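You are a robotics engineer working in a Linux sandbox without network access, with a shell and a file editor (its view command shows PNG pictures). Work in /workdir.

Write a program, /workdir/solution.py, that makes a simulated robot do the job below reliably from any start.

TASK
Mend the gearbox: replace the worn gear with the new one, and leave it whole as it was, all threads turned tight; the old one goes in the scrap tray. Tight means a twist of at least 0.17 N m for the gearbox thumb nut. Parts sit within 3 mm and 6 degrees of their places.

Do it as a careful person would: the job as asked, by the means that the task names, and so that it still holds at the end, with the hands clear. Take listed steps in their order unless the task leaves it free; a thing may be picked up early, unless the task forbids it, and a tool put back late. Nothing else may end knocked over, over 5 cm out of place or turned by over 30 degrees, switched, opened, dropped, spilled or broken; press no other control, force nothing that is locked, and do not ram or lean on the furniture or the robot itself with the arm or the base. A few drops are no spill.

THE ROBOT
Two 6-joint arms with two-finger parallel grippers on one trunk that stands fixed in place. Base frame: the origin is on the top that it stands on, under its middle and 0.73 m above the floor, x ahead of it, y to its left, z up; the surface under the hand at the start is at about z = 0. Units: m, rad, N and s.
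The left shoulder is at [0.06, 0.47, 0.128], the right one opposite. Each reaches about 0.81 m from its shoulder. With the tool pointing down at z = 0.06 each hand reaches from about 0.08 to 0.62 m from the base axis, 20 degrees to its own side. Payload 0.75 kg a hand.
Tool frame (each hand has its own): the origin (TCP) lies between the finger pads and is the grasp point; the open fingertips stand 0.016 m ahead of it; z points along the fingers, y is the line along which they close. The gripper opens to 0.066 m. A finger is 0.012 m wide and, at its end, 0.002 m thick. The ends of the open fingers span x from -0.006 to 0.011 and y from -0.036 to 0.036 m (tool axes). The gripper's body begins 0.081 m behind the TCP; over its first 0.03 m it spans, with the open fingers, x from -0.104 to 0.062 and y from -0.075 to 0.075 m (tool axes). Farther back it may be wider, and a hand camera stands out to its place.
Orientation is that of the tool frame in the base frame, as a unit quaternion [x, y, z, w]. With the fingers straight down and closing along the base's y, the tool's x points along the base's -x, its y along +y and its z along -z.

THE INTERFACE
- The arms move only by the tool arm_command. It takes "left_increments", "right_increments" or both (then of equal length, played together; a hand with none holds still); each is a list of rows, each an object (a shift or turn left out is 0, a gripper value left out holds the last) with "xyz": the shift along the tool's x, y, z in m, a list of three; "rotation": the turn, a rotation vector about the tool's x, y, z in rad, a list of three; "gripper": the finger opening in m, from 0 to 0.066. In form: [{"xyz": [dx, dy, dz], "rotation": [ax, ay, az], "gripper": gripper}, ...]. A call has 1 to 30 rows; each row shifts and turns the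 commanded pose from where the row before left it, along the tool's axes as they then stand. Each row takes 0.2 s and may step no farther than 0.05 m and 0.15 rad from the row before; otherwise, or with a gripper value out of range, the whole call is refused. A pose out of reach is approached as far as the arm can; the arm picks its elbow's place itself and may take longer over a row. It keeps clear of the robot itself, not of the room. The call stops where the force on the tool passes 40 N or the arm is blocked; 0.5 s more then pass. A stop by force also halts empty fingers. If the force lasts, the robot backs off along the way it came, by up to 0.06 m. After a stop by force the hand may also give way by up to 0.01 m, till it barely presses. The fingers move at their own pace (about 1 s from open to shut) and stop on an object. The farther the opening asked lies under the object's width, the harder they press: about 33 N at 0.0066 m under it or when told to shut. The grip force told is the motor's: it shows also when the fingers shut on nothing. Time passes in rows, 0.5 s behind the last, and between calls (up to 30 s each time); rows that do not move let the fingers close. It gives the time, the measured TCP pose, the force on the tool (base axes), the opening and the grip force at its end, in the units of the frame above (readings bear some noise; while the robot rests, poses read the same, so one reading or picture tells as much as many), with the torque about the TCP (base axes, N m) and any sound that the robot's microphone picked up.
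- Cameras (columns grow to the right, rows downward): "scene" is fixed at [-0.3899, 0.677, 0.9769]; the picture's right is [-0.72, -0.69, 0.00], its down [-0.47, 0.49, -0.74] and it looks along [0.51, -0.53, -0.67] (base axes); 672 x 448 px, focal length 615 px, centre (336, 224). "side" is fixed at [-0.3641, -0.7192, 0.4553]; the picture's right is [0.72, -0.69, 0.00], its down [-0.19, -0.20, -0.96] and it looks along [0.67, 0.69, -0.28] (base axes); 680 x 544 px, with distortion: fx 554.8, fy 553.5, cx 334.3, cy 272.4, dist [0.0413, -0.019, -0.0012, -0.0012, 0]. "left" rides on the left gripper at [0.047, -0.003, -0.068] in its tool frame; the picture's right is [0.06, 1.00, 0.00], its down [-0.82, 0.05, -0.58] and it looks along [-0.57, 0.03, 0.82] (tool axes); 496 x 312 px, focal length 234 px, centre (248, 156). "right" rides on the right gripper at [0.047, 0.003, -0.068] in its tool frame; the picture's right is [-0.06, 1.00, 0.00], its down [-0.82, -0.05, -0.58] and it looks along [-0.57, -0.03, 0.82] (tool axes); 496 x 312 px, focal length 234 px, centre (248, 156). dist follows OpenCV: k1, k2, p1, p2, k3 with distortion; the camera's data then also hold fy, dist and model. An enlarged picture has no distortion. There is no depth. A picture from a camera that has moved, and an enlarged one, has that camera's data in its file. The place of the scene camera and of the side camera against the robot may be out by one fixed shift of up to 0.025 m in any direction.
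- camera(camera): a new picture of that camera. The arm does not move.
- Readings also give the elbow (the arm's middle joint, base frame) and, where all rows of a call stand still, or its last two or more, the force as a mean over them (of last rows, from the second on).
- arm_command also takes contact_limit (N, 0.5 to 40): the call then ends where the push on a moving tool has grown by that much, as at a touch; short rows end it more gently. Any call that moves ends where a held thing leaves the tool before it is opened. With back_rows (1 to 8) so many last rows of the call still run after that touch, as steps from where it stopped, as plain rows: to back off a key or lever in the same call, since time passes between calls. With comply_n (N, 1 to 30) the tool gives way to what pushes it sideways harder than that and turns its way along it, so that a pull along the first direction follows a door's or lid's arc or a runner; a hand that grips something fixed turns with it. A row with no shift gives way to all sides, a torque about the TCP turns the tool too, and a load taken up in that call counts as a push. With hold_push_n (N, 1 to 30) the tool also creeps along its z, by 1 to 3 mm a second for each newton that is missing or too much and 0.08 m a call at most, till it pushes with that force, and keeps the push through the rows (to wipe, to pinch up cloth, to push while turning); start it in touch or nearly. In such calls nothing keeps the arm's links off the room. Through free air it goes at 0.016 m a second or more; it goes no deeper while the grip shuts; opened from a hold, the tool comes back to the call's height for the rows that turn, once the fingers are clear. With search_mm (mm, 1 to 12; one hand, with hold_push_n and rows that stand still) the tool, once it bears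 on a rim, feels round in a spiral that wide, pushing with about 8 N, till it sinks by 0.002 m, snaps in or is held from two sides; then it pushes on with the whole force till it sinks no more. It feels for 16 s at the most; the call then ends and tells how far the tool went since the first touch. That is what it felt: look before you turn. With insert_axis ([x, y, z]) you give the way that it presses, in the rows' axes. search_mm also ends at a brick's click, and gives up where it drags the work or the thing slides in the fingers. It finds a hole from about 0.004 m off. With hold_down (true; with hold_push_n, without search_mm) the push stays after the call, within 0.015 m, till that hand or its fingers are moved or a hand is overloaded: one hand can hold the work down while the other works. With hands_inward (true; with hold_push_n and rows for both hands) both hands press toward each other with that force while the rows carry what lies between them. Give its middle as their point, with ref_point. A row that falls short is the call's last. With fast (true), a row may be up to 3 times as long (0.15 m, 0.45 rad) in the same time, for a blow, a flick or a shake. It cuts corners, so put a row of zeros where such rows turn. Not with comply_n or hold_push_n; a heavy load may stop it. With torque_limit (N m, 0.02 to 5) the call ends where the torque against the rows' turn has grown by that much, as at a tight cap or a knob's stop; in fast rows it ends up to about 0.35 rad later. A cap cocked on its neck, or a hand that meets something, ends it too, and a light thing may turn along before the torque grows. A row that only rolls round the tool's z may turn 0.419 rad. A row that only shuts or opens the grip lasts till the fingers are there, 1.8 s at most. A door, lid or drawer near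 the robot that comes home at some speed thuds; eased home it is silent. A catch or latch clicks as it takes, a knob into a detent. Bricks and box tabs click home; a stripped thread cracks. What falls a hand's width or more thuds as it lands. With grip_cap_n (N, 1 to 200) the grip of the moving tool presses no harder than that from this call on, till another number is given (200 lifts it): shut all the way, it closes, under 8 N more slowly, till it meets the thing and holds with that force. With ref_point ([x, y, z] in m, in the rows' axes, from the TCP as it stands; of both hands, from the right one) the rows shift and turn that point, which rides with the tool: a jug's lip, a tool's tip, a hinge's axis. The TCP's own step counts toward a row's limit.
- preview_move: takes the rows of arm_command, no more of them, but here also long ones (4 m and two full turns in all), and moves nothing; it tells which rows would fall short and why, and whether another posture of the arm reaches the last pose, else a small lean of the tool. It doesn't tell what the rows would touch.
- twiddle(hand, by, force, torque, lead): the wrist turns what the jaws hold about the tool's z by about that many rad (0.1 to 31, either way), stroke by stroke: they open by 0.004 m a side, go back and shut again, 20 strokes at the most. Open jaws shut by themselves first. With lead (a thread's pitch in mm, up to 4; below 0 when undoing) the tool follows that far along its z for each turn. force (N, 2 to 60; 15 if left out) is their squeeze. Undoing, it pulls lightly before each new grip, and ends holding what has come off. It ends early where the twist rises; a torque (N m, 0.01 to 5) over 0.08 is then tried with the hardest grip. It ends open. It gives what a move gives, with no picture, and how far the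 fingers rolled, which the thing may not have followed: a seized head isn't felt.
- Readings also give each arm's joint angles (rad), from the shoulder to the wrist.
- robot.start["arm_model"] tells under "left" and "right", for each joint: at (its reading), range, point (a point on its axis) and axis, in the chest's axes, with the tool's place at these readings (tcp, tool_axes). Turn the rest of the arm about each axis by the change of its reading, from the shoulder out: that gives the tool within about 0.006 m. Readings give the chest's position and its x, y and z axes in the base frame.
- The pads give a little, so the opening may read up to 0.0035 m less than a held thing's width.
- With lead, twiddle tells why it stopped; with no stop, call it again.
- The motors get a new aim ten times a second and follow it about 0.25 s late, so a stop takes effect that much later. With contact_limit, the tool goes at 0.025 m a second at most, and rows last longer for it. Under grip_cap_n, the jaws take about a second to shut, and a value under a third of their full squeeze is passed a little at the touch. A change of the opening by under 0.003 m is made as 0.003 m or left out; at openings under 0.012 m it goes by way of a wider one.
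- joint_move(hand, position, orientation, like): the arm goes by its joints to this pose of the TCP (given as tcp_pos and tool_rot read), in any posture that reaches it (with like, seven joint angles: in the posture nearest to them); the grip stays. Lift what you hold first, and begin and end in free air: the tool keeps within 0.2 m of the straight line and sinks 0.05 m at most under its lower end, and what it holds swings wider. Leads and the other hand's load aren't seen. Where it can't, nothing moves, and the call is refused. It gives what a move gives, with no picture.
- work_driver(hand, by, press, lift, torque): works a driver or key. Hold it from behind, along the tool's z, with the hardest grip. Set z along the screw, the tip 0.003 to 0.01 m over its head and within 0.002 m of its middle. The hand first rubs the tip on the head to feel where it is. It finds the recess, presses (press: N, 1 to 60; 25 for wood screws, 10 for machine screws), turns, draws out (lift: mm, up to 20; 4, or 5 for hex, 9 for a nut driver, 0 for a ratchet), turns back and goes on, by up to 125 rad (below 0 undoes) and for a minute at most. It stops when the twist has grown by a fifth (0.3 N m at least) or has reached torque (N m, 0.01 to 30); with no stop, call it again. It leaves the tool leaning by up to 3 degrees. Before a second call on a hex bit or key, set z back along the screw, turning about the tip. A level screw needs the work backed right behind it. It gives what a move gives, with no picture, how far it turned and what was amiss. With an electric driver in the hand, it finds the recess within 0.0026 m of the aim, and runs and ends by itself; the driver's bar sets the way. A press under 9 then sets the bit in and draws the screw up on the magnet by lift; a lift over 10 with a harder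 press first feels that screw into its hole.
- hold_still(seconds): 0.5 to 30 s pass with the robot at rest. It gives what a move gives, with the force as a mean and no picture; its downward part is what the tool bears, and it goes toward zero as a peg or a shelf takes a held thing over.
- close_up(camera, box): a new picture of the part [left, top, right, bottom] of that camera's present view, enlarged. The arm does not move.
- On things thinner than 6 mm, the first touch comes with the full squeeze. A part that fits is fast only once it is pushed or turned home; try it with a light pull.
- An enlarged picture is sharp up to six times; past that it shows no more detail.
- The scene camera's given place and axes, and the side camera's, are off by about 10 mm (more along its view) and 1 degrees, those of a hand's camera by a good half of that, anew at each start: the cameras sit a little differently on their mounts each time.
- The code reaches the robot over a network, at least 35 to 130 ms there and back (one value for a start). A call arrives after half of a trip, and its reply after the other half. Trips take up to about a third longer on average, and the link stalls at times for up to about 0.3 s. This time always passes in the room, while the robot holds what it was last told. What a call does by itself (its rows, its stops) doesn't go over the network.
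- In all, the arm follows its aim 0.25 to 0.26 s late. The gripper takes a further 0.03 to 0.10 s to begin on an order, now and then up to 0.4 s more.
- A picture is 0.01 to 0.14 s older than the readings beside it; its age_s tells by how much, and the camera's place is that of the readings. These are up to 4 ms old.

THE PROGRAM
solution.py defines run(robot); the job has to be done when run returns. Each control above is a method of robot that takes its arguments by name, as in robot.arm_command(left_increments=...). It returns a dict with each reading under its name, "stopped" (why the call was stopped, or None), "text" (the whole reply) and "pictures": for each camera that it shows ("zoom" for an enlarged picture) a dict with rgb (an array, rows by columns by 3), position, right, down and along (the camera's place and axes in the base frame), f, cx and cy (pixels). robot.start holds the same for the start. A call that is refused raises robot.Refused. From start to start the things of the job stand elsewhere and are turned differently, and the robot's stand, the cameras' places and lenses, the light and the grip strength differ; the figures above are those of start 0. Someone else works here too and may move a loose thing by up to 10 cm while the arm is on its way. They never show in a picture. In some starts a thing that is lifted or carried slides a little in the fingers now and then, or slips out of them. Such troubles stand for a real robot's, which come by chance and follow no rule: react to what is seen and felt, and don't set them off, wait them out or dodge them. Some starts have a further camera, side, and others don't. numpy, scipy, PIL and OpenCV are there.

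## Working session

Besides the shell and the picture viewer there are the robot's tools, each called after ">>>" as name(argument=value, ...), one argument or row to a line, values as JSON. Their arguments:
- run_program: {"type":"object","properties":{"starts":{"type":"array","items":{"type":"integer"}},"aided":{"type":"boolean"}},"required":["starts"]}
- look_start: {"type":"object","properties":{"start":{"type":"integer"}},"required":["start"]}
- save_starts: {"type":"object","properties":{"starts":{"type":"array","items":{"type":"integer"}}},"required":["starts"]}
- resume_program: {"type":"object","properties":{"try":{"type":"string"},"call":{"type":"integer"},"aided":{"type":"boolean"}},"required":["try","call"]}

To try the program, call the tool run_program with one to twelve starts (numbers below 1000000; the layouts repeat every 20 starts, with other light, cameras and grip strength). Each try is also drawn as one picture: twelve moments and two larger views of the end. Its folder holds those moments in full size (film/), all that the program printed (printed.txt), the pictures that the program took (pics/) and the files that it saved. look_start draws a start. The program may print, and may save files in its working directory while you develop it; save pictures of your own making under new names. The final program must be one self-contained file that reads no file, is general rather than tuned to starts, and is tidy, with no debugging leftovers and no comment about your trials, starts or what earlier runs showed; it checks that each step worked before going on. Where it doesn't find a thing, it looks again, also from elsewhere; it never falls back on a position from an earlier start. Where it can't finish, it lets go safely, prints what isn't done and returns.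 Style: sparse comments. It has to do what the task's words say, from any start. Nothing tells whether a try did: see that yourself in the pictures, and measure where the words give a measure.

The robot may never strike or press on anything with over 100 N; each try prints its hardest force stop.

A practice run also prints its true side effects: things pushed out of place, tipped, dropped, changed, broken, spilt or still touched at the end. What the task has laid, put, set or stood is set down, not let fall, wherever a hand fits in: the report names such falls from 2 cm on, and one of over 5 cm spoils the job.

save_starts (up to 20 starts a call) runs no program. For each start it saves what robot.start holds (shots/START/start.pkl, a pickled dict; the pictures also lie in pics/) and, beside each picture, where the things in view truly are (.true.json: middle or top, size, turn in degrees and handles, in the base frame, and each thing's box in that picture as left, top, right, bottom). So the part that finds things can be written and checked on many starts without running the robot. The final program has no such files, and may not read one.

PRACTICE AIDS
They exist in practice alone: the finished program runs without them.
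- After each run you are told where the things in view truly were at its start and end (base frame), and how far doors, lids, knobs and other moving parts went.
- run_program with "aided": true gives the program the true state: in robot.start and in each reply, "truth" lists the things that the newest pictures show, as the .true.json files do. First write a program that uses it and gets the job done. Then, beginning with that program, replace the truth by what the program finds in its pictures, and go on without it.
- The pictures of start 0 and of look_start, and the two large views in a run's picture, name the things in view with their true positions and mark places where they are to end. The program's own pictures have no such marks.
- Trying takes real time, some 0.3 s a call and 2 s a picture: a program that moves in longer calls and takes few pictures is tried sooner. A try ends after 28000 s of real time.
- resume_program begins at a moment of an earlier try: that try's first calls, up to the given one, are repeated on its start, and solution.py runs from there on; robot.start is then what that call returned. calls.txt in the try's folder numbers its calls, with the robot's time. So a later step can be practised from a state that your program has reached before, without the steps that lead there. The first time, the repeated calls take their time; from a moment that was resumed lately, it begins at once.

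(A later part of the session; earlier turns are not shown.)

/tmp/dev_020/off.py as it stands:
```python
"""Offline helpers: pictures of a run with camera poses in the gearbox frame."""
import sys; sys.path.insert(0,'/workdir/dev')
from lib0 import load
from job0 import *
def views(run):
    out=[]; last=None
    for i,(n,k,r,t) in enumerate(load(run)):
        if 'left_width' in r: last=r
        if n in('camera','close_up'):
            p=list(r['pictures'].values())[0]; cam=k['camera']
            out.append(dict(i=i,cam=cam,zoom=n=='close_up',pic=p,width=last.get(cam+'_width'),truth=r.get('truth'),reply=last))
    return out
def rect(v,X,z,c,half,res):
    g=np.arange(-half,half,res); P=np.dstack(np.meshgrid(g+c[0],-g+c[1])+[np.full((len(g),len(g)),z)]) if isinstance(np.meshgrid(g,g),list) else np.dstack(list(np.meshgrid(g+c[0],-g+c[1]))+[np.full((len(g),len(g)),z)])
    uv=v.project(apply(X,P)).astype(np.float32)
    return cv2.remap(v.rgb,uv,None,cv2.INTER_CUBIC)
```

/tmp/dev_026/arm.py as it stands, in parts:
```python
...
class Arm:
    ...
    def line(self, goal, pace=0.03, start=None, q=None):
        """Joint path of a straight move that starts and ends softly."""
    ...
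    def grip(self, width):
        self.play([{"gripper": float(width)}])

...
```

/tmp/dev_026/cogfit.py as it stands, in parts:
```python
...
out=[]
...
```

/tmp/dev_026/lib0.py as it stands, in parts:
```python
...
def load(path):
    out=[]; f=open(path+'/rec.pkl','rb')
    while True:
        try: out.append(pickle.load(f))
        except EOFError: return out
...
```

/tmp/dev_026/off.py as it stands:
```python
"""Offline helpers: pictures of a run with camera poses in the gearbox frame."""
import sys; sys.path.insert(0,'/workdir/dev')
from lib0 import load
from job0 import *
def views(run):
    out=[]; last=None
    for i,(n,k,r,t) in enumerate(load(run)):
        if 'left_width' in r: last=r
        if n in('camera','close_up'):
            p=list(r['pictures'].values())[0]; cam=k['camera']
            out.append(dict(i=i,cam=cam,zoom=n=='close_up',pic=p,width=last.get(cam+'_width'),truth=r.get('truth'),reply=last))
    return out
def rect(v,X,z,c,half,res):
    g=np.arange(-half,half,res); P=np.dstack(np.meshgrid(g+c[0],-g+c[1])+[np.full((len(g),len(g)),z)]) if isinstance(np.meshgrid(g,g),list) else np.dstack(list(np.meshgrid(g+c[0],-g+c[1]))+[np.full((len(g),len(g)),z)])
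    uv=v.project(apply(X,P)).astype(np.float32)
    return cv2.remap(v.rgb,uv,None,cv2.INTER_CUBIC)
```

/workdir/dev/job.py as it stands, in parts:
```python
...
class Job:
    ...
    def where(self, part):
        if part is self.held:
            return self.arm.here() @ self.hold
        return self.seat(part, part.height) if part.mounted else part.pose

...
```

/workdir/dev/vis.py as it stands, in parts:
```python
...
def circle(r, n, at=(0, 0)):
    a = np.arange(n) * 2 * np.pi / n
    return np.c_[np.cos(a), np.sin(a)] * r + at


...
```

```bash
cd /workdir; cat dev/jdata.py; ls /tmp/jdata.pkl; python3 dev/summ.py 028; grep -n -B12 -A12 "STOP.*force" runs/028_start167/log.txt | cut -c1-220 | head -60
```

```text
"""aims and readings of all recorded arm calls -> /tmp/jdata.pkl"""
import sys,glob; sys.path.insert(0,'/workdir/dev')
from ana import *
from multiprocessing import Pool
def one(p):
    rec=loadall(p); start=rec[0][2]; out={}
    for side in('left','right'):
        ch=Chain(start['arm_model'][side],pose(start['chest position'],np.array(start['chest axes']).T))
        def rd(r):
            T=pose(r[side+'_tcp_pos'],Rotation.from_quat(r[side+'_tool_rot']).as_matrix()); j=np.array(r[side+'_joint angles'])[JOINTS]*ch.sense
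            return T,ch.solve(T,j),j
        C,q,j=rd(start); aim=q.copy(); L=[]
        for n,k,r,i in rec[1:]:
            if side+'_increments' not in k: continue
            A=[]
            for row in k[side+'_increments']:
                C=C@step(np.r_[row.get('xyz',[0,0,0]),row.get('rotation',[0,0,0])].astype(float)); aim=ch.solve(C,aim); A.append(aim)
            T,q1,j=rd(r)
            L.append(dict(n=i,aims=np.array(A),q0=q,q=q1,j=j,T=T,stop=r['stopped'],clock=r['clock'],w=r[side+'_width'],ff=r[side+'_finger_force'],F=r[side+'_contact_force'],M=r[side+'_moment'],J=ch.forward(q1)[1]))
            q=q1
            if r['stopped']: C,aim=T,q1.copy()
        out[side]=L
    return p.split('/')[-2],out
if __name__=='__main__':
    P=sorted(sum((glob.glob('/workdir/runs/%s*/rec.pkl'%b) for b in sys.argv[1:]),[]))
    pickle.dump(dict(Pool(4).map(one,P)),open('/tmp/jdata.pkl','wb'))
/tmp/jdata.pkl
## 028_start130 0 37 148 247 276 301 329 400 433 460 634
   9 PULL 5.7 height 5.13 seen 11.21 [ 1.3 -1.1 0.1]
   9 TIGHTENED friction 0.02 twist 0.26 8 False 33.1
   10 ENTER thumb nut 6.7 [-2. -3.1 1.2]
   10 TIGHTENED friction 0.02 twist 0.28 10 False 32.7
## 028_start148 0 85 186 296 319 341 376 411 445 472 605
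   9 TIGHTENED friction -0.00 twist 0.30 9 False 33.9
   10 NUT 3.29 seen 4.55
   10 TIGHTENED friction 0.01 twist 0.28 9 False 33.3
## 028_start160 0 35 135 232 261 286 313 377 405 436 555
   6 SEAT new gear [0. 2.3 1.1] 0.6 [-2.4 9.6 -0.5]
   9 TIGHTENED friction 0.02 twist 0.28 8 False 32.7
   10 TIGHTENED friction 0.01 twist 0.26 6 False 33.2
## 028_start161 0 35 142 241 264 286 319 355 392 422 561
   9 TIGHTENED friction 0.01 twist 0.26 11 False 32.5
   10 TIGHTENED friction 0.03 twist 0.26 5 False 32.7
## 028_start162 0 106 213 301 325 348 372 413 442 472 597
   0 TROUBLE 65.3 the gearbox is not where it was
   9 TIGHTENED friction 0.01 twist 0.27 9 False 33.3
   10 TIGHTENED friction 0.00 twist 0.26 10 False 33.3
## 028_start163 0 40 141 246 271 296 331 365 396 471 610
   8 TROUBLE 399.5 the bridge is not where it was
   8 ENTER bridge 16.1 [2.8 6.1 8.6]
   8 ENTER bridge 15.9 [2.2 4.6 7. ]
   8 ENTER bridge 15.8 [0.6 2.3 8.4]
   9 TIGHTENED friction -0.01 twist 0.26 9 False 33.2
   10 TIGHTENED friction 0.02 twist 0.26 9 False 33.1
## 028_start164 0 67 177 286 315 341 367 478 514 545 666
   2 PULL 2.1 height 6.43 seen 7.39 [-1.1 -1.4 -0.9]
   6 ENTER new gear 34.9 [ 1.2 -5.5 10.1]
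   6 HOLD new gear [ 3. -0.3 -0.3] 7.7
   6 ENTER new gear 35.6 [ 1.3 -3. 7.6]
   6 HOLD new gear [ 4. -0.3 -0.6] 11.2
   6 TROUBLE 449.8 the new gear slid in the fingers
   9 TIGHTENED friction 0.02 twist 0.26 9 False 33.4
   10 TIGHTENED friction 0.03 twist 0.28 11 False 33.1
## 028_start165 0 30 133 244 268 289 323 379 428 458 591
   6 TROUBLE 331.4 the new gear is not where it was
   7 ENTER middle gear 36.0 [-0.5 0.9 6.3]
   9 HOLD thumb nut [0.1 0.1 1.8] 0.3
   9 TIGHTENED friction 0.03 twist 0.27 10 False 33.2
   10 TIGHTENED friction 0.03 twist 0.30 9 False 33.1
## 028_start166 0 41 154 256 278 301 371 407 446 479 630
   9 NUT 5.13 seen 3.79
   9 TIGHTENED friction 0.04 twist 0.26 9 False 33.0
   10 TIGHTENED friction 0.01 twist 0.27 9 False 32.6
## 028_start167 0 42 153 249 272 297 323 364 416 458 624
   7 TROUBLE 368.0 the middle gear is not where it was
   9 ENTER thumb nut 6.6 [ 1.5 -2.7 8.1]
   9  STOP 491.0 stopped in row 13 (left hand): the force on the tool passed its limit at 40 N (the readings are from after the stop); the commanded pose i
   9 TROUBLE 491.0 stopped in row 13 (left hand): the force on the tool passed its limit at 40 N (the readings are from after the stop)
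   9 TIGHTENED friction 0.00 twist 0.27 8 False 33.5
   10 TIGHTENED friction 0.04 twist 0.26 13 True 33.3
## 028_start169 0 46 146 248 269 294 330 370 403 431 560
   9 TIGHTENED friction 0.00 twist 0.27 9 False 33.5
   10 NUT 1.45 seen 2.73
   10 TIGHTENED friction 0.01 twist 0.26 9 False 32.6
## 028_start171 0 56 150 244 265 291 321 353 386 416 545
   9 TIGHTENED friction 0.01 twist 0.27 10 False 33.0
   10 TIGHTENED friction -0.01 twist 0.27 8 False 32.7
415-    went 482.0 5 [ -7.   16.1   7.5  18.2 -20.6  -8.7] short [-0.   0.3  5.3  4.1 -3.   2.6] rest [ -1.    1.2 -10.5   0.    8.7  -2.3] play [ 2.6 11.8  8.  13.8  6.   2.4]
416- look 294 l 482.0 0.80 97 surprise [ 0.6  0.7 -0.7  0.4  1.   0.1] at [  1.3  87.2 114. ] G [ 178.2 -114.5    0.4] m [0.9 0.1 0.  0.1]
417- see  294_thumb l 482.0 0.51 65 col 1.00 moved [ 0.  -0.1 -0.1  0.2  1.3  0.3] at [178.8 -26.7  94.3] tilt 1.3 [([0.177, -0.026, 0.104], 0), ([0.268, -0.222, 0.018], 0)]
418-    settle left [-1.3  0.  -1.3  1.3 -0.1  0.1]
419-    went 483.8 3 [0. 0. 0. 0. 0. 0.] short [-0.5  6.8 -0.4  4.5 -2.7  3.6] rest [-1.   1.3 -8.6  1.   7.8 -0.9] play [ 2.6 11.9  8.4 14.   6.1  1.7]
420-    settle left [-0.6 -0.7 -3.3  0.3 -0.4  0.2]
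421-    went 485.0 3 [0. 0. 0. 0. 0. 0.] short [-0.5  0.5  0.9  3.1  1.7 -1.9] rest [-1.   3.4 -8.7  2.9  6.7  0.8] play [ 2.6 12.7  8.5 14.2  5.2  3. ]
422-    settle left [-0.6  0.5 -0.5  0.3 -0.4 -0.1]
423-    went 486.2 3 [0. 0. 0. 0. 0. 0.] short [-0.1 -0.9 -0.6 -1.1 -0.  -1.2] rest [-1.   3.6 -8.7  4.1  7.4  0.2] play [ 2.6 12.8  8.5 14.4  4.8  2.6]
424-    settle left [ 0.3 -0.1  0.6  0.1 -0.7 -0.1]
425-    went 487.8 5 [  3.3   2.5  15.5  -8.3 -19.    2.1] short [ 2.9  0.7 10.7 10.9 -9.7 -1.6] rest [-1.   3.3 -8.7  3.7  7.4 -0.3] play [ 2.6 12.7  8.5 14.3  4.8  3. ]
426-ENTER thumb nut 6.6 [ 1.5 -2.7  8.1]
427:    STOP 491.0 stopped in row 13 (left hand): the force on the tool passed its limit at 40 N (the readings are from after the stop); the commanded pose is now the measured one
428-TROUBLE 491.0 stopped in row 13 (left hand): the force on the tool passed its limit at 40 N (the readings are from after the stop)
429-    went 493.8 6 [  0.   -5.7 -88.6   0.   94.6   1.5] short [-0.  -7.3 -8.9  0.   4.4 -9.1] rest [0. 0. 0. 0. 0. 0.] play [ 2.6 12.7  8.5 14.3  4.8  3. ]
430-    went 498.8 22 [-1087.2  -750.3   756.2   -37.4   -39.8   460.3] short [ 26.2   9.  -14.4 -20.5  -4.8  19.3] rest [0. 0. 0. 0. 0. 0.] play [ 2.6 12.7  8.5 14.3  4.8  3. ]
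431-    went 503.5 20 [1035.8  570.2 -432.8   -4.3 -108.9 -285.8] short [ -3.2   2.6 -10.    6.7  -1.7   3.6] rest [ -0.1 -14.9   7.4  12.3  -1.6 -12.6] play [ 2.4 14.8  5.5  4.   3.4  1.6]
432- look 304 r 503.5 0.85 81 surprise [-1.1  1.  -0.7 -0.  -0.1  0.4] at [ -0.9  85.3 129.9] G [ 178.2 -114.7    0.4] m [1.1 0.2 0.1 0.1]
433- look 306 r 506.0 0.76 144 surprise [-0.2  0.3 -0.2 -0.1 -0.3  0.4] at [ -3.   85.6 128.3] G [ 178.1 -114.7    0.3] m [1.1 0.2 0.1 0.1]
434-    settle right [ 3.1  2.3  1.4  0.6  0.1 -0. ]
435-    went 507.9 3 [0. 0. 0. 0. 0. 0.] short [ -3.2   3.6 -11.3  -0.1   4.1  -1.2] rest [ -2.7 -13.1  -0.8  15.1  -2.4 -10.5] play [ 2.3 15.2  6.   3.6  3.4  1.7]
436-    settle right [ 1.9  1.6  1.6  0.2 -0.  -0.3]
437-    went 509.2 3 [0. 0. 0. 0. 0. 0.] short [ 1.1  2.7 -0.6 -0.   0.6 -1.1] rest [ -5.  -10.7  -9.5  15.    0.1 -11.1] play [ 2.8 15.9  6.5  3.6  2.2  1.7]
438-    settle right [-0.5  0.2 -1.1 -0.1  0.1 -0. ]
439-    went 511.0 6 [  0.4  17.1  42.9   0.5 -57.8  -1. ] short [-2.  -2.   0.6 -2.   1.2  2.6] rest [ -4.5  -9.6  -9.8  15.    0.3 -11.7] play [ 2.7 16.3  6.5  3.6  2.4  1.9]
```

```bash
cd /workdir; awk '/=== STEP 8/,/=== STEP 9/' runs/028_start163/log.txt | cut -c1-230 | sed -n 18,110p
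```

```text
    went 416.8 3 [0. 0. 0. 0. 0. 0.] short [-0.6 -0.7 -0.2 -0.5 -2.5  5.8] rest [ 1.8 -2.8  4.2  1.5 -0.9 -7.6] play [ 4.5 17.7  3.   1.1  7.8  4.9]
    settle right [ 0.7  0.2  0.3  0.3 -0.   0.3]
    went 417.9 3 [0. 0. 0. 0. 0. 0.] short [-1.  -0.4  0.8  0.5 -1.8  1.3] rest [ 1.8 -3.1  4.2  1.4 -2.3 -5.8] play [ 4.5 17.6  3.   1.1  7.   3.9]
    settle right [ 0.4 -0.2  0.3  0.3  0.1  0. ]
GRIP bridge 419.4 0.0274 [-0.6  0.8  0.5  0.8  1.3  1.5]
    went 420.8 4 [-0.  -8.5 -7.3  0.2 15.7 -0.3] short [  0.5  -9.9 -11.3  -3.7  -0.6  -0.7] rest [ 1.8 -3.1  4.2  1.6 -3.  -5.2] play [ 4.5 17.6  3.   1.1  7.5  4.2]
    went 424.8 16 [ 383.8 -114.2  -96.   -10.8  182.4 -397.8] short [ -4.5   0.1 -15.5   7.4   8.6   6.5] rest [ 1.8 -3.1  4.2  1.6 -3.  -5.2] play [ 4.5 17.6  3.   1.1  7.5  4.2]
 look 250 r 424.8 0.80 52 surprise [ 0.6  1.2 -0.3 -0.2 -0.2 -0.1] at [ -1.4 -19.3 118.3] G [223.7 -13.2  -0.4] m [ 1.   0.1  0.1 -0. ]
 see  250_bridge r 424.8 0.74 106 col 0.75 moved [ 0.2 -0.1 -0.3  0.  -0.4  0.2] at [223.4 -15.2 103.4] tilt 0.5 [([0.225, -0.016, 0.107], 1)]
HOLD bridge [ 0.8 -0.1 -0.7] 0.5
    went 426.9 4 [ -1.7   7.9   5.3   4.2 -12.6   6.3] short [ 1.1 -2.6  3.1  4.3 -2.4 -1.8] rest [-1.7 -3.1 -4.3  3.7 -0.7 -0.3] play [ 4.4 17.6  2.3  1.   6.6  4.1]
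 look 252 r 426.9 0.79 53 surprise [ 0.   0.8  0.1 -0.1 -0.2 -0. ] at [  1.3 -17.3 107.4] G [223.9 -13.3  -0.3] m [ 1.   0.1  0.1 -0. ]
 see  252_bridge r 426.9 0.80 114 col 0.75 moved [-0.  -0.  -0.   0.1  0.   0. ] at [225.4 -13.2  92.8] tilt 0.4 [([0.227, -0.014, 0.096], 1)]
    settle right [-1.5 -0.1  0.2  0.2  0.3 -0.1]
    went 428.8 3 [0. 0. 0. 0. 0. 0.] short [  0.2   0.2 -12.9   1.3  10.7  -0.4] rest [-0.9 -3.9 -3.   5.3 -1.2 -1.5] play [ 4.2 17.2  2.4  1.5  6.7  3.8]
    settle right [ 0.1  1.5  3.3  0.2 -0.  -0. ]
    went 429.9 3 [0. 0. 0. 0. 0. 0.] short [-0.6 -1.8 -3.9  2.8  0.1  2.4] rest [-0.9 -3.8 -8.9  5.7 -1.2 -1.5] play [ 4.2 17.1  1.8  1.6  6.7  3.8]
    settle right [ 0.1  1.2  2.3  0.4 -0.   0.1]
    went 431.1 3 [0. 0. 0. 0. 0. 0.] short [ 0.1 -1.2 -1.4 -0.3  6.2 -0.5] rest [ -0.9  -3.8 -10.8   6.8  -1.2  -1.5] play [ 4.2 17.1  3.5  1.8  6.7  3.8]
    settle right [-0.3 -0.9  0.8 -0.2  0.  -0. ]
    went 432.3 3 [0. 0. 0. 0. 0. 0.] short [-0.1 -2.5 -0.4  0.9  7.6  1.6] rest [ -0.9  -4.2 -11.3   6.7  -1.2  -1.8] play [ 4.2 17.5  3.8  1.8  6.7  3.7]
    settle right [-0.6 -1.3  1.3 -0.3  0.1  0.1]
    went 433.4 3 [0. 0. 0. 0. 0. 0.] short [ 0.2 -2.5  1.1 -0.9 -0.5  0.8] rest [ -0.9  -4.9 -11.3   6.7   2.1  -1.8] play [ 4.2 18.   3.8  1.8  7.7  3.7]
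    settle right [-0.1 -0.1  1.   0.1 -0.   0.1]
    went 435.4 7 [ -0.    7.4  21.1   0.  -29.5   0.7] short [-0.7 11.8  7.6  1.6  0.8  0. ] rest [ -0.9  -5.6 -11.3   6.7   1.9  -1.4] play [ 4.2 18.5  3.8  1.8  7.6  3.8]
ENTER bridge 16.1 [2.8 6.1 8.6]
    went 436.8 4 [ -0.   -4.3 -11.8   0.1  16.1   0.2] short [ 0.4  1.7 -6.3 -0.7 -1.7 -1.3] rest [ -0.9  -5.6 -11.3   6.7   1.9  -1.4] play [ 4.2 18.5  3.8  1.8  7.6  3.8]
    went 438.0 3 [ 0.   0.   0.  -0.4  0.   0. ] short [-0.4 -0.2  0.   2.1 -4.7 -0.2] rest [ -0.9  -5.6 -11.3   6.7   1.9  -1.4] play [ 4.2 18.5  3.8  1.8  7.6  3.8]
 look 261 r 438.0 0.83 55 surprise [-0.2  0.4 -0.1  0.  -0.1 -0. ] at [ -0.1 -18.1 122.6] G [223.9 -13.3  -0.3] m [ 1.   0.1  0.1 -0. ]
 see  261_bridge r 438.0 0.72 102 col 0.75 moved [ 0.  -0.   0.3  0.   0.8  0. ] at [223.8 -14.3 107.5] tilt 1.1 [([0.225, -0.015, 0.111], 1)]
HOLD bridge [ 0.8 -0.1 -0.5] 0.4
    went 440.3 5 [ -2.    0.9  35.4   5.5 -49.3   3.5] short [ 0.7 -0.3  8.5 -1.4  2.1 -2.4] rest [ -0.9  -5.7 -11.2   6.7   1.1  -1.5] play [ 4.2 18.4  3.8  1.8  7.5  3.8]
 look 263 r 440.3 0.79 53 surprise [-0.   0.4 -0.3 -0.1 -0.2  0. ] at [  1.  -14.8 110.1] G [223.9 -13.4  -0.2] m [ 1.   0.1  0.1 -0. ]
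 see  263_bridge r 440.3 0.79 113 col 0.75 moved [ 0.1 -0.  -0.  -0.   0.  -0. ] at [225.1 -10.8  95.4] tilt 0.6 [([0.227, -0.012, 0.099], 1)]
    settle right [-1.2 -2.6 -2.4 -0.5  0.1 -0.1]
    went 442.2 3 [0. 0. 0. 0. 0. 0.] short [ 0.7 -1.8  4.6 -1.1  2.5 -1.4] rest [-0.4 -5.8 -9.1  6.1  1.7 -2.2] play [ 4.2 18.4  4.5  1.7  7.4  3.5]
    settle right [-0.8 -1.6 -0.5 -0.4 -0.  -0. ]
    went 443.4 3 [0. 0. 0. 0. 0. 0.] short [-0.4 -0.2  0.1  1.   1.   0.8] rest [-0.4 -6.4 -6.9  5.6  1.7 -2.8] play [ 4.2 18.9  5.1  1.7  7.4  3.8]
    settle right [-0.3 -0.2 -0.3  0.  -0.1 -0. ]
 look 266 r 443.4 0.80 54 surprise [-0.4  0.4  0.1 -0.  -0.3  0. ] at [  0.3 -17.  108. ] G [223.9 -13.4  -0.3] m [ 1.   0.1  0.1 -0. ]
 see  266_bridge r 443.4 0.81 115 col 0.75 moved [ 0.  0.  0.  0. -0. -0.] at [224.2 -13.1  93.3] tilt 0.0 [([0.226, -0.014, 0.097], 0)]
    settle right [-0.2 -0.3 -0.3  0.  -0.  -0.1]
    went 446.3 8 [ -0.    8.6  24.5  -0.  -33.3   0. ] short [-0.7 10.8  8.8  0.7 -4.5  2.9] rest [-0.4 -6.4 -6.9  5.6  2.3 -2.8] play [ 4.2 18.9  5.1  1.7  7.5  3.8]
ENTER bridge 15.9 [2.2 4.6 7. ]
    went 447.7 4 [ -0.   -4.5 -12.    0.1  16.5  -0.4] short [-0.3 -5.3 -1.4  2.2 -3.2 -1.7] rest [-0.4 -6.4 -6.9  5.6  2.3 -2.8] play [ 4.2 18.9  5.1  1.7  7.5  3.8]
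    went 448.9 3 [-0.  0.  0.  0.  0.  0.] short [-0.1 -3.1 -3.3  2.9 -1.8  0.2] rest [-0.4 -6.4 -6.9  5.6  2.3 -2.8] play [ 4.2 18.9  5.1  1.7  7.5  3.8]
 look 270 r 448.9 0.82 53 surprise [-0.4  0.  -0.2 -0.1 -0.1 -0.1] at [  0.  -17.5 120.2] G [224.  -13.4  -0.3] m [ 1.   0.1  0.1 -0. ]
 see  270_bridge r 448.9 0.73 104 col 0.75 moved [ 0.  -0.   0.2  0.   0.7 -0. ] at [224.  -13.8 105.1] tilt 1.2 [([0.225, -0.015, 0.109], 1)]
HOLD bridge [ 0.9 -0.1 -0.3] 1.1
    went 450.8 4 [ -1.2   0.   20.8   4.  -31.2   2.9] short [ 0.   0.3  5.4  0.6  1.5 -0.3] rest [-0.4 -7.4 -7.9  6.9  1.8 -2.7] play [ 4.2 19.6  5.4  1.8  7.4  3.8]
 look 272 r 450.8 0.79 52 surprise [-0.3  0.4 -0.  -0.  -0.2  0. ] at [  0.7 -14.7 109.7] G [224.1 -13.3  -0.2] m [ 1.   0.1  0.1 -0. ]
 see  272_bridge r 450.8 0.77 110 col 0.75 moved [ 0. -0. -0. -0.  0.  0.] at [224.9 -10.4  95.1] tilt 0.5 [([0.226, -0.011, 0.099], 0)]
    settle right [-0.8 -1.8 -2.1 -0.4  0.2 -0. ]
    went 452.5 3 [0. 0. 0. 0. 0. 0.] short [-0.3  0.5 -1.5 -0.9  1.7 -0.1] rest [-0.4 -7.4 -6.5  7.1  2.3 -2.8] play [ 4.2 19.6  5.8  1.8  7.3  3.7]
    settle right [ 0.3 -0.   0.3 -0.1  0.  -0. ]
    went 454.5 7 [ -0.5  10.5  18.3   0.5 -27.2   0.5] short [-1.  12.2  6.4  0.3 -3.3  3. ] rest [-0.4 -7.4 -7.3  7.1  2.3 -2.8] play [ 4.2 19.6  5.6  1.8  7.3  3.7]
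ENTER bridge 15.8 [0.6 2.3 8.4]
    went 455.8 4 [ -0.   -4.6 -12.    0.1  16.5  -0.5] short [-0.2 -1.5 -7.5 -0.6  2.8  0.1] rest [-0.4 -7.4 -7.3  7.1  2.3 -2.8] play [ 4.2 19.6  5.6  1.8  7.3  3.7]
    went 457.0 3 [0. 0. 0. 0. 0. 0.] short [ 1.2  0.7 -6.9  2.3 -1.8  1.9] rest [-0.4 -7.4 -7.3  7.1  2.3 -2.8] play [ 4.2 19.6  5.6  1.8  7.3  3.7]
 look 277 r 457.0 0.81 54 surprise [ 0.  -0.1  0.1  0.  -0.1  0. ] at [  0.1 -20.8 120.9] G [224.2 -13.4  -0.2] m [ 1.   0.1  0.1 -0. ]
 see  277_bridge r 457.0 0.71 101 col 0.75 moved [-0.   0.   0.2 -0.   0.7 -0. ] at [224.3 -16.9 105.9] tilt 1.2 [([0.226, -0.018, 0.11], 1)]
HOLD bridge [ 0.9 -0.1 -0.1] 1.8
    went 459.2 5 [  0.    3.1  28.2   4.5 -45.4   3.7] short [-0.1  1.3  1.5 -4.  -0.3 -2.3] rest [ 0.2 -7.1 -9.5  8.2  1.7 -2. ] play [ 4.2 19.4  6.6  1.4  7.2  3.9]
 look 279 r 459.2 0.80 56 surprise [-0.   0.1 -0.1 -0.  -0.1  0. ] at [ -0.7 -18.  108.8] G [224.1 -13.3  -0.3] m [ 1.   0.1  0.1 -0. ]
 see  279_bridge r 459.2 0.78 112 col 0.75 moved [ 0.1 -0.  -0.1 -0.   0.   0. ] at [223.4 -13.8  94.1] tilt 0.3 [([0.225, -0.015, 0.098], 0)]
    settle right [ 0.7 -0.6 -1.1 -0.2 -0.2 -0.1]
    went 461.0 3 [0. 0. 0. 0. 0. 0.] short [ 0.1  1.2 -6.3 -0.3  1.7 -1.8] rest [ 0.2 -6.6 -9.2  6.9  1.6 -2.8] play [ 4.2 19.9  6.7  1.   7.2  3.7]
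    settle right [ 0.5  1.3  1.1  0.2 -0.1 -0.1]
    went 462.2 3 [0. 0. 0. 0. 0. 0.] short [-1.  -0.3 -4.2  3.9  2.7  5.9] rest [ 0.2 -6.2 -9.2  6.8  2.6 -3.6] play [ 4.2 20.1  6.7  1.   7.5  4. ]
    settle right [-0.1  0.8  1.   0.1  0.2  0.2]
    went 463.4 3 [0. 0. 0. 0. 0. 0.] short [-0.4  1.1  2.  -0.2 -0.1 -1.6] rest [  0.2  -6.2 -11.3   6.8   2.6  -1.4] play [ 4.2 20.1  7.4  1.   7.5  3.5]
    settle right [ 0.1 -0.6 -0.9 -0.2  0.2 -0.1]
    went 464.5 3 [0. 0. 0. 0. 0. 0.] short [-0.5  0.1  1.5  1.  -3.   0.1] rest [  0.2  -6.2 -10.5   6.7   2.6  -2. ] play [ 4.2 20.1  7.2  1.   7.5  3.3]
    settle right [ 0.1  0.2 -0.5  0.1  0.2 -0. ]
    went 466.7 8 [ -1.6  10.2  22.9   3.2 -34.2   2.9] short [-1.2 -5.8  9.3  1.3 -3.9  2.2] rest [  0.2  -6.2 -10.5   7.1   1.2  -2. ] play [ 4.2 20.2  7.2  1.   7.2  3.3]
ENTER bridge 8.0 [ 0.9  0.5 -1.7]
    went 468.3 5 [ -0.5   3.7  20.6   1.5 -24.5   2.6] short [ 0.2  3.9  3.6 -1.4  0.1  0.2] rest [  0.2  -6.2 -10.5   7.1   1.2  -2. ] play [ 4.2 20.2  7.2  1.   7.2  3.3]
 look 286 r 468.3 0.78 55 surprise [ 0.1  0.5  0.1 -0.1  0.1  0. ] at [  0.1 -17.3  88.1] G [224.  -13.3  -0.3] m [ 1.   0.1  0.1 -0. ]
 see  286_bridge r 468.3 0.77 109 col 0.75 moved [ 0.   0.   0.1  0.1  0.3 -0. ] at [224.2 -13.   73.5] tilt 0.1 [([0.226, -0.014, 0.077], 0)]
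SEAT bridge [0.1 0.4 0.5] 0.1 [2.6 5.7 4.8]
    went 471.6 5 [ -0.  -19.  -44.5  -0.4  63.4  -2.1] short [-2.4  3.  -0.6 -1.2  3.   3. ] rest [  0.2  -6.2 -10.5   7.1   1.2  -2. ] play [ 4.2 20.2  7.2  1.   7.2  3.3]
=== STEP 9 screw the thumb nut on tight call 288 clock 471.6 real 811
```

```bash
cd /workdir; cat > dev/jstudy.py <<'E'
"""free follow calls -> /tmp/jobs.pkl"""
import pickle,numpy as np,re
D=pickle.load(open('/tmp/jdata.pkl','rb')); out={}
for run,sides in D.items():
    L=open('/workdir/runs/%s/log.txt'%run).read().split('\n')
    went={}; held=None; 
    for i,l in enumerate(L):
        if l.startswith('GRIP'): held=l.split()[1]
        if l.startswith('=== STEP') or l.startswith('LAY') or l.startswith('SEAT'): held=None if not l.startswith('LAY') and not l.startswith('SEAT') else ('after',held)
        if l.startswith('    went'):
            c=float(l.split()[1]); nxt=L[i+1]
            went[c]=dict(enter=nxt.startswith('ENTER'),line=l,nxt=nxt)
    for side,calls in sides.items():
        rows=[]
        for c in calls:
            w=went.get(c['clock'])
            A=c['aims']
            if w is None or len(A)<3 or c['stop']:
                rows.append(dict(kind='other',q=c['q'],q0=c['q0'],aim=A[-1],w=c['w'],ff=c['ff'],stop=c['stop'],clock=c['clock'])); continue
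            d=A[-2]-A[-1]; way=np.where(np.abs(d)>3e-4,np.sign(d),0)
            rows.append(dict(kind='follow',q=c['q'],q0=c['q0'],aim=A[-1],lead=A[-2],way=way,lag=A[-2]-c['q'],n=len(A),aims=A,w=c['w'],ff=c['ff'],J=c['J'],enter=w['enter'],line=w['line'],nxt=w['nxt'],clock=c['clock'],F=c['F']))
        F=[r for r in rows if r['kind']=='follow']
        for a,b in zip(F,F[1:]+[None]):
            a['free']=b is not None and a['line'].split('rest')[1]!=b['line'].split('rest')[1] and not a['enter']
        out[run,side]=rows
pickle.dump(out,open('/tmp/jobs.pkl','wb'))
print(len(out),sum(r.get('free',0) for v in out.values() for r in v))
E
python3 dev/jstudy.py; cat > /tmp/s1.py <<'E'
import pickle,numpy as np
np.set_printoptions(precision=1,suppress=True,linewidth=200)
D=pickle.load(open('/tmp/jobs.pkl','rb'))
for j in range(6):
    P=[];R=[];S=[]
    for k,rows in D.items():
        F=[r for r in rows if r.get('free') and r['way'][j] and abs(r['q'][j]-r['q0'][j])>0.003]
        if len(F)<25: continue
        X=np.array([[1,r['way'][j]] for r in F]); y=np.array([r['lag'][j] for r in F])*1e3
        c=np.linalg.lstsq(X,y,rcond=None)[0]; R.append(c[0]);P.append(c[1]);S.append((y-X@c).std())
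    print(j,len(P),'rest',np.percentile(R,[0,10,50,90,100]),'play',np.percentile(P,[0,10,50,90,100]),'resid',np.percentile(S,[0,10,50,90,100]))
E
python3 /tmp/s1.py; cat dev/cogfit.py | head -60
```

```text
72 5642
0 37 rest [-2.5 -1.4  0.3  2.8  9.5] play [-4.  -0.4  1.1  2.2  2.7] resid [2.5 2.9 3.8 4.8 7.6]
1 61 rest [-15.3 -12.   -5.6  -1.4   6.7] play [13.8 15.2 17.3 19.  20. ] resid [ 3.6  4.3  5.6  6.9 10.6]
2 60 rest [-9.5 -6.  -2.2  0.7  4.1] play [ 6.3  7.1  9.2 10.8 14.8] resid [2.5 3.5 4.7 6.7 8.8]
3 58 rest [-7.7  0.1  3.5  8.9 17.1] play [-3.6  0.   2.2  5.9  7.1] resid [ 3.6  4.4  5.7  7.5 11. ]
4 63 rest [-4.9 -2.8 -0.7  2.1  4. ] play [2.  2.9 4.4 5.4 8. ] resid [2.4 3.  3.6 4.8 5.9]
5 58 rest [-13.2  -8.3  -3.9   0.6   7.5] play [-1.1 -0.4  1.9  3.2  4.4] resid [ 3.7  4.2  5.5  8.2 11.3]
import sys; sys.path.insert(0,'/workdir/dev')
from off import *
from dv import overlay, mosaic
def teeth(n,z,a=.13,b=.36,add=1,ded=1.25,ph=0):
    r=n/2*MM; an=(np.arange(n)[:,None]+[-b,-a,a,b]).ravel()*2*np.pi/n+ph
    P=level(np.c_[np.cos(an),np.sin(an)]*np.tile([r-ded*MM,r+add*MM,r+add*MM,r-ded*MM],n)[:,None],z)
    return strokes(P,np.roll(P,-1,0),1.)
V=views('/workdir/runs/011_start4')
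Z={v['i']:v for v in V}
out=[]
for i in [v["i"] for v in V if v["zoom"]][:3]:
    v=View(Z[i]['pic']); t=[o for o in Z[i]['truth'] if o['name']=='new gear'][0]
    small=dict(Z[i]['pic']); k=5; small['rgb']=cv2.resize(small['rgb'],None,fx=1/k,fy=1/k,interpolation=cv2.INTER_AREA); s=small['rgb'].shape[1]/v.size[0]
    small['rgb']=cv2.resize(Z[i]['pic']['rgb'][:310,:495],None,fx=1/k,fy=1/k,interpolation=cv2.INTER_AREA)
    for key in('f','cx','cy'): small[key]/=k
    sv=View(small)
    X=inv(v.told)@pose(np.array(t['centre'])-[0,0.002,.009],turn([14*DEG,0,0]))
    coarse=Shape([Prism(circle(.022,32),0,.009,foot=False),Prism(circle(.010,24),.009,.019),Ring(.0033,.019,n=12)])
    f=locate([(sv,coarse,None)],X,spread(6,6,6,6,6,.1))
    best=None
    for ph in range(4):
        X0=f.X@step(np.array([0,0,0,0,0,ph/4*2*np.pi/44]))
        E=np.vstack([teeth(44,.009),Ring(.0033,.019,n=24).samples])
        g=refine([(v,lambda e:E,None)],X0,X0,spread(1,1,2,3,3,2),widths=(5,3,2,1.2,.8))
        if best is None or g.hits>best.hits: best=g
    print(i,f.share,best.share,np.round(gap(f.X,best.X)/U,2))
    from scipy.optimize import minimize
    def resid(E,X):
        uv,n,J=v.draw(X,E); D,W=v.candidates(uv,n,4); j=np.argmax(W*np.exp(-.5*(D/2)**2),1); r=np.arange(len(D))
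        return D[r,j]/np.linalg.norm(J[:,:3],axis=1)*1e3, W[r,j]
    E=teeth(44,.009); d,w=resid(E,best.X)
    uv,n,J=v.draw(best.X,E)
    for k,name in enumerate(['flank1','tip','flank2','root']):
        m=(np.arange(len(E))%4==k)&(w>.5); print('  ',name,m.sum(),np.round(np.median(d[m]),3),np.round(d[m].std(),3))
    d,w=resid(Ring(.0033,.019,n=24).samples,best.X); print('   bore',np.round(d[w>.5],2))
    sc=[(resid(teeth(20,.019,ph=p*DEG),best.X)) for p in np.arange(0,18,.5)]
    s=[(w*np.exp(-(d/.15)**2)).sum() for d,w in sc]; p=np.argmax(s)*.5; print('  pinion phase',p,max(s))
    d,w=sc[np.argmax(s)]; print('   ',[np.round(np.median(d[k::4][w[k::4]>.5]),2) for k in range(4)])
    out.append(overlay(v,[(best.X,E),(best.X,Ring(.0033,.019,n=24).samples),(best.X,teeth(20,.019,ph=p*DEG))],gamma=1.5))
mosaic('/workdir/view/m.png',out,2,992)
import pickle
for a,b,X in pickle.load(open('/workdir/dev/gearviews.pkl','rb')):
    vs=[View(p['pic'] if 'pic' in p else p) for p in (a,b)]; v=max(vs,key=lambda v:v.f)
    for n,y,z in ((52,0,.062),(44,.036,.052),(20,.036,.062),(52,-.036,.052)):
        best=None
        for ph in range(4):
            X0=X@pose((0,y,0),turn([0,0,ph/4*2*np.pi/n])); E=teeth(n,z)
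            g=refine([(v,lambda e:E,None)],X0,X0,moved(spread(.5,.5,1,.3,.3,3),pose((0,0,-z))),widths=(4,3,2,1.2,.8))
            if best is None or g.hits>best.hits: best=g
        P=inv(X)@best.X@pose((0,0,z))
        print(n,round(best.share,2),int(best.hits),np.round(P[:3,3]*1e3,2),np.round(Rotation.from_matrix(P[:3,:3]).as_rotvec()/DEG,2))
    print()
```

```bash
cd /workdir; cat > /tmp/s2.py <<'E'
import pickle,numpy as np,cv2,sys
D=pickle.load(open('/tmp/jobs.pkl','rb'))
keys=[k for k in D if sum(r.get('free',0) for r in D[k])>90]
keys=[keys[i] for i in map(int,sys.argv[1:])]
W,H=420,170
im=np.full((6*H,2*len(keys)*W,3),255,np.uint8)
for c,k in enumerate(keys):
    F=[r for r in D[k] if r.get('free')]
    for j in range(6):
        for m,xs in enumerate((np.arange(len(F)),np.array([r['q'][j] for r in F]))):
            x0=(2*c+m)*W; cv2.rectangle(im,(x0,j*H),(x0+W,j*H+H),(0,0,0)); cv2.line(im,(x0,j*H+H//2),(x0+W,j*H+H//2),(200,200,200))
            cv2.putText(im,'%s j%d %.2f..%.2f'%(k[0][4:]+k[1][0],j,xs.min(),xs.max()),(x0+3,j*H+12),0,.4,(0,0,0))
            for x,r in zip((xs-xs.min())/np.ptp(xs),F):
                if r['way'][j]==0: continue
                big=abs(r['q'][j]-r['q0'][j])
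                cv2.circle(im,(int(x0+5+x*(W-10)),int(j*H+H/2-r['lag'][j]*1e3*2.5)),3 if big>.05 else 2,(0,0,255) if r['way'][j]>0 else (255,0,0),-1 if big>.003 else 1)
cv2.imwrite('/workdir/view/m.png',im)
E
python3 /tmp/s2.py 3 20
```

```text
(no output)
```

View /workdir/view/m.png

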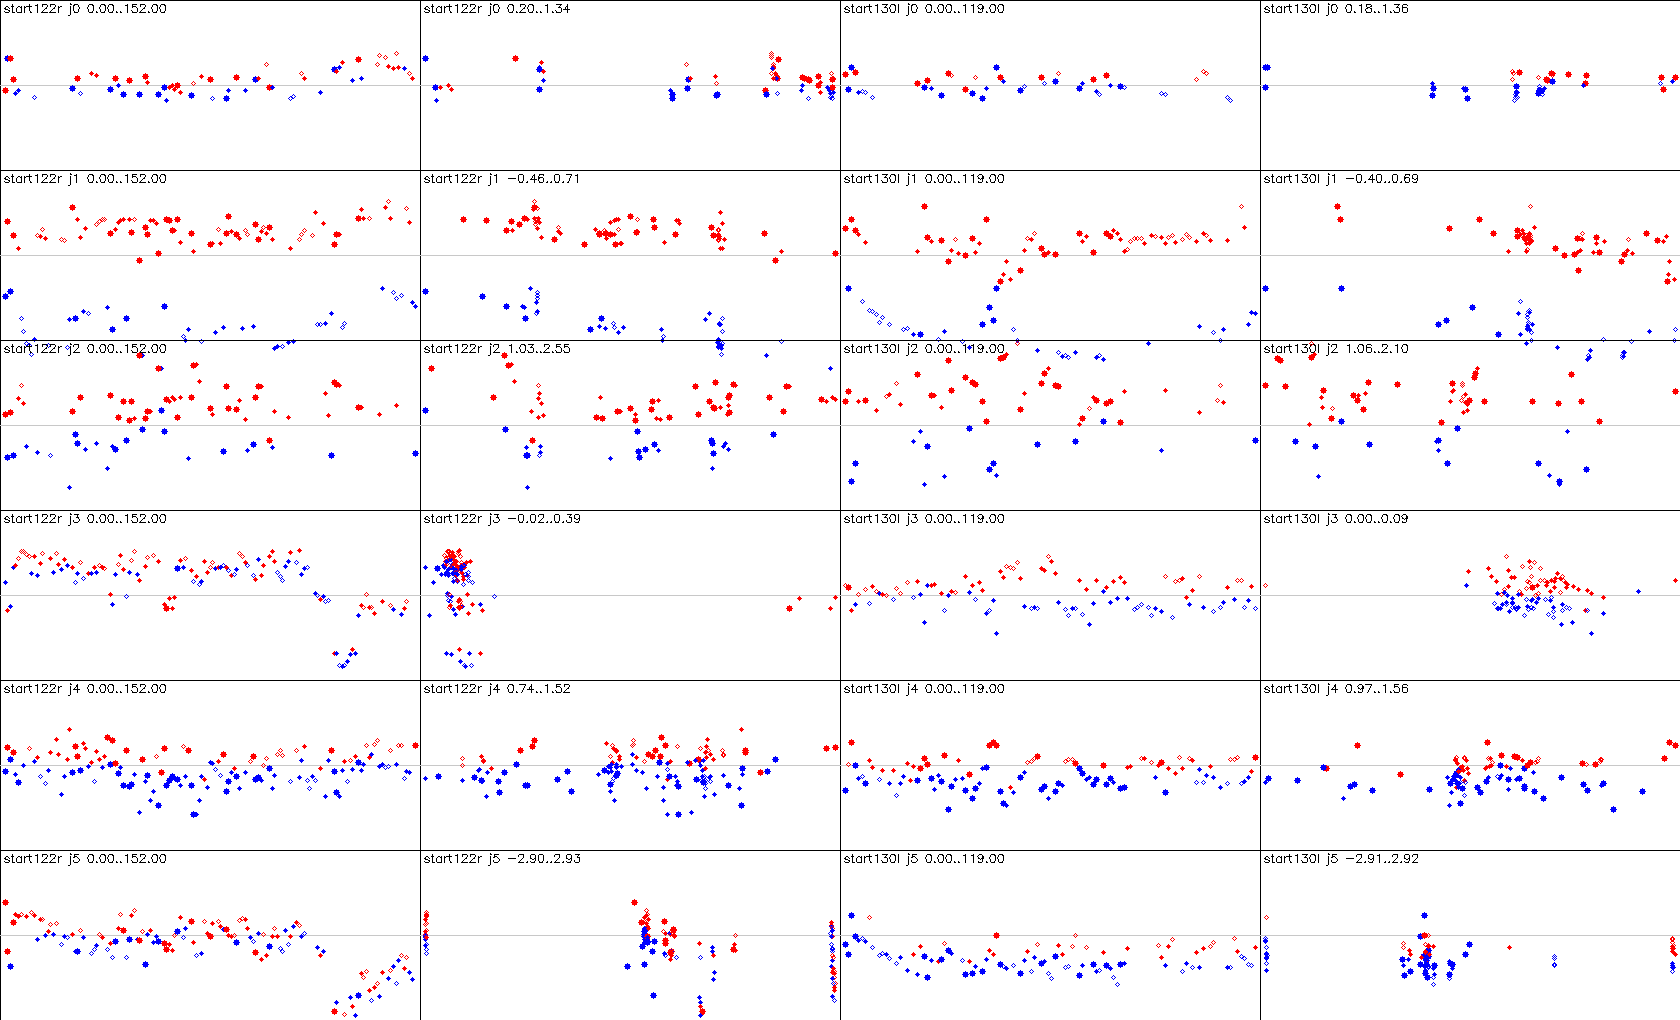

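```bash
cd /workdir; cat > /tmp/s3.py <<'E'
import pickle,numpy as np
from scipy.optimize import minimize
np.set_printoptions(precision=2,suppress=True,linewidth=200)
D=pickle.load(open('/tmp/jobs.pkl','rb'))
# pack
N=max(len(v) for v in D.values()); K=len(D)
way=np.zeros((N,K,6)); lag=way.copy(); run=way.copy(); dq=way.copy(); free=np.zeros((N,K),bool); stop=free.copy(); grip=free.copy(); tot=np.zeros((N,K))
for k,rows in enumerate(D.values()):
    ff=0
    for i,r in enumerate(rows):
        dq[i,k]=r['q']-r['q0']
        stop[i,k]=bool(r.get('stop'))
        held=r['ff']>5; grip[i,k]=(held!=(ff>5)) and (abs(r['w']-.0274)<.001 or abs(lastw-.0274)<.001) if i else False; ff=r['ff']; lastw=r['w']
        if r.get('free'):
            free[i,k]=True; way[i,k]=r['way']; lag[i,k]=r['lag']; run[i,k]=np.abs(dq[i,k])
tot=np.abs(dq)@[0.3,0.3,0.2,0.1,0.1,0.01]
def replay(p,j):
    P0,sp,q0,q1,q2,qp0,qp1,r0,r1,qg,qs=np.abs(p)
    rest=np.zeros(K); play=np.full(K,P0); a=np.full(K,16.); b=np.zeros(K); c=np.full(K,sp**2); E=np.zeros((N,K))
    for i in range(N):
        w=way[i,:,j]; t=run[i,:,j]; f=free[i]
        rest=np.where(stop[i],0,rest); a=a+stop[i]*qs**2+grip[i]*qg**2
        a=a+f*(q0+q1*np.minimum(t,.5)+q2*np.minimum(tot[i],.2))**2; c=c+f*(qp0+qp1*np.minimum(t,.5))**2
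        e=lag[i,:,j]*1e3-rest-w*play; E[i]=e
        u,v=a+b*w,b+c*w; S=u+v*w+(r0+r1*np.minimum(t,.05))**2; m=f&(w!=0)
        rest=rest+m*u/S*e; play=play+m*v/S*e
        a,b,c=a-m*u*u/S,b-m*u*v/S,c-m*v*v/S
    return E
def sel(j): return free&(way[:,:,j]!=0)&(dq[:,:,j]*way[:,:,j]>0.003)&(tot<0.03)
PLAY=[3,16,7,5,7,5]
for j in range(6):
    P=PLAY[j]; p=np.array([P,.3*P,.4,10,0.01,.02*P,.3*P,.8,30,0.01,2*P]); m=sel(j)
    f=lambda p:np.abs(replay(p,j)[m]).mean()
    s=np.array([P,2,.5,10,30,.2,2,1,30,5,10])
    r=minimize(lambda x:f(x*s),p/s+.05,method='Powell',options=dict(maxfev=900,xtol=.05,ftol=1e-3))
    print(j,m.sum(),'now %.2f rms %.2f'%(f(p),replay(p,j)[m].std()),'best %.2f rms %.2f'%(r.fun,replay(r.x*s,j)[m].std()),np.abs(r.x*s),flush=True)
E
time python3 /tmp/s3.py
```

```text
0 383 now 1.90 rms 2.45 best 1.65 rms 2.11 [ 3.05  0.07  0.89 30.09  9.84  0.09  1.12  4.94 81.42  0.15  0.08]
1 1328 now 3.11 rms 4.07 best 2.94 rms 3.83 [18.03  1.53  0.73  8.35 13.49  0.47  0.01  2.25  2.96  0.    7.73]
2 1223 now 3.51 rms 4.59 best 3.30 rms 4.33 [ 8.22  2.1   0.84  1.04 19.76  0.    0.42  5.01 26.42  2.59  1.28]
3 1647 now 2.71 rms 3.43 best 1.92 rms 2.46 [ 2.8   1.43  0.17 21.96 57.47  0.21  9.49  3.24  0.15  0.    1.11]
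4 2240 now 2.96 rms 3.70 best 2.65 rms 3.38 [ 3.14  0.59  0.35  1.15  9.12  0.    0.02  4.21 25.11  0.    1.94]
5 1449 now 3.27 rms 4.11 best 2.78 rms 3.60 [    1.17     0.33     1.23    25.47    15.96     0.       0.       4.15     0.01     0.   22079.54]
real	0m44.440s
user	0m43.936s
sys	0m0.192s
```

```bash
cd /workdir; cat > /tmp/s4.py <<'E'
exec(open('/tmp/s3.py').read().split('PLAY=[')[0])
best=[[3.05,0.5,0.89,30.09,9.84,0.09,1.12,4.94,81.42,0.15,3],[18.03,1.53,0.73,8.35,13.49,0.47,0.01,2.25,2.96,0.,7.73],[8.22,2.1,0.84,1.04,19.76,0.,0.42,5.01,26.42,2.59,1.28],[2.8,1.43,0.17,21.96,57.47,0.21,9.49,3.24,0.15,0.,1.11],[3.14,0.59,0.35,1.15,9.12,0.,0.02,4.21,25.11,0.,1.94],[1.17,0.33,1.23,25.47,15.96,0.,0.,4.15,0.01,0.,10]]
Q=np.zeros((N,K,6)); laststep=Q.copy(); nrows=np.zeros((N,K))
for k,rows in enumerate(D.values()):
    for i,r in enumerate(rows):
        Q[i,k]=r['q']
        if r.get('free'):
            A=np.vstack([r['q0'],r['aims']]); laststep[i,k]=A[-3]-A[-4]; nrows[i,k]=r['n']
for j in range(6):
    E=replay(best[j],j); m=free&(way[:,:,j]!=0)&(dq[:,:,j]*way[:,:,j]>0.003)
    fr=np.arange(5,700,1.); pw=[]
    for f in fr:
        z=(E*m*np.exp(1j*f*Q[:,:,j])).sum(0); pw.append((np.abs(z)**2).sum()/(E**2*m).sum())
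    pw=np.array(pw); o=np.argsort(-pw)[:6]
    print(j,'periodic',fr[o],pw[o],'median',np.median(pw))
    w=way[:,:,j]; s=(E*w)[m]; ls=np.abs(laststep[:,:,j][m])*1e3
    print('   by last step',[(lo,round(s[(ls>=lo)&(ls<hi)].mean(),1),round(s[(ls>=lo)&(ls<hi)].std(),1),((ls>=lo)&(ls<hi)).sum()) for lo,hi in zip([0,3,6,10,15,25,40],[3,6,10,15,25,40,400]) if ((ls>=lo)&(ls<hi)).sum()>5])
    n=nrows[m]; print('   by rows',[(lo,round(s[(n>=lo)&(n<hi)].mean(),1),round(s[(n>=lo)&(n<hi)].std(),1),((n>=lo)&(n<hi)).sum()) for lo,hi in zip([3,4,6,10],[4,6,10,99]) if ((n>=lo)&(n<hi)).sum()>5])
E
time python3 /tmp/s4.py 2>&1 | sed 's/np.float64//g; s/np.int64//g'
```

```text
0 periodic [79. 78.  5. 63. 20. 62.] [7.81 7.73 6.94 6.81 6.76 6.63] median 1.34139677293893
   by last step [(0, (-2.6), (3.6), (897)), (3, (0.3), (2.3), (100)), (6, (0.2), (2.7), (156)), (10, (-2.7), (5.9), (149)), (15, (-2.9), (6.6), (162)), (25, (-8.2), (5.7), (364)), (40, (-5.7), (4.9), (81))]
   by rows [(3, (0.2), (2.0), (244)), (4, (-0.1), (2.3), (140)), (6, (-1.1), (4.2), (359)), (10, (-5.3), (5.3), (1166))]
1 periodic [33. 32.  5. 17. 10. 11.] [2.53 2.53 2.48 2.48 2.45 2.43] median 1.142143639337394
   by last step [(0, (-4.5), (8.0), (125)), (3, (-2.2), (6.4), (292)), (6, (-1.5), (6.4), (479)), (10, (-1.2), (5.4), (432)), (15, (-1.6), (5.0), (775)), (25, (-1.5), (5.3), (572)), (40, (-0.4), (4.9), (158))]
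   by rows [(3, (-0.5), (3.4), (972)), (4, (0.1), (5.1), (612)), (6, (-2.1), (4.8), (499)), (10, (-4.3), (7.8), (750))]
2 periodic [250.  78. 249. 138. 263. 218.] [1.57 1.54 1.54 1.53 1.52 1.5 ] median 1.0675085643140794
   by last step [(0, (-3.3), (4.5), (43)), (3, (-1.6), (4.6), (113)), (6, (-0.6), (4.6), (403)), (10, (-0.4), (4.3), (485)), (15, (0.2), (5.0), (933)), (25, (0.4), (5.6), (462)), (40, (1.1), (6.2), (270))]
   by rows [(3, (0.2), (4.0), (832)), (4, (-0.2), (5.1), (649)), (6, (0.6), (4.8), (513)), (10, (-0.4), (6.2), (715))]
3 periodic [86. 85. 87. 84. 88. 83.] [6.08 6.08 6.08 6.08 6.08 6.08] median 1.3661674382307198
   by last step [(0, (-4.3), (8.1), (1395)), (3, (-1.2), (2.9), (287)), (6, (-0.8), (2.4), (320)), (10, (-1.0), (2.7), (356)), (15, (-0.4), (2.6), (380)), (25, (0.4), (2.4), (58))]
   by rows [(3, (-0.8), (2.3), (1461)), (4, (-0.9), (2.9), (280)), (6, (-1.4), (4.4), (287)), (10, (-6.7), (9.9), (771))]
4 periodic [446. 447. 445.  30.  31.  29.] [1.49 1.48 1.47 1.47 1.47 1.46] median 1.0939990135040063
   by last step [(0, (-1.6), (3.8), (114)), (3, (-1.1), (3.1), (289)), (6, (-0.4), (3.2), (775)), (10, (0.3), (3.3), (823)), (15, (0.6), (3.9), (758)), (25, (2.1), (3.8), (559)), (40, (1.9), (4.5), (537))]
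   by rows [(3, (-0.4), (3.2), (1846)), (4, (1.4), (4.1), (652)), (6, (1.4), (3.9), (523)), (10, (1.4), (4.3), (834))]
5 periodic [  5.  68.  69.  78.   6. 102.] [9.71 9.14 8.9  8.62 8.28 8.27] median 1.6261332553067576
   by last step [(0, (-1.0), (4.6), (994)), (3, (-1.6), (4.9), (395)), (6, (-1.7), (5.4), (378)), (10, (-2.3), (7.4), (385)), (15, (-1.5), (7.2), (301)), (25, (-0.3), (8.6), (188)), (40, (0.6), (7.2), (167))]
   by rows [(3, (-0.5), (3.5), (1218)), (4, (-0.5), (4.1), (363)), (6, (0.3), (5.2), (383)), (10, (-3.4), (8.8), (844))]
real	0m5.189s
user	0m5.215s
sys	0m0.111s
```

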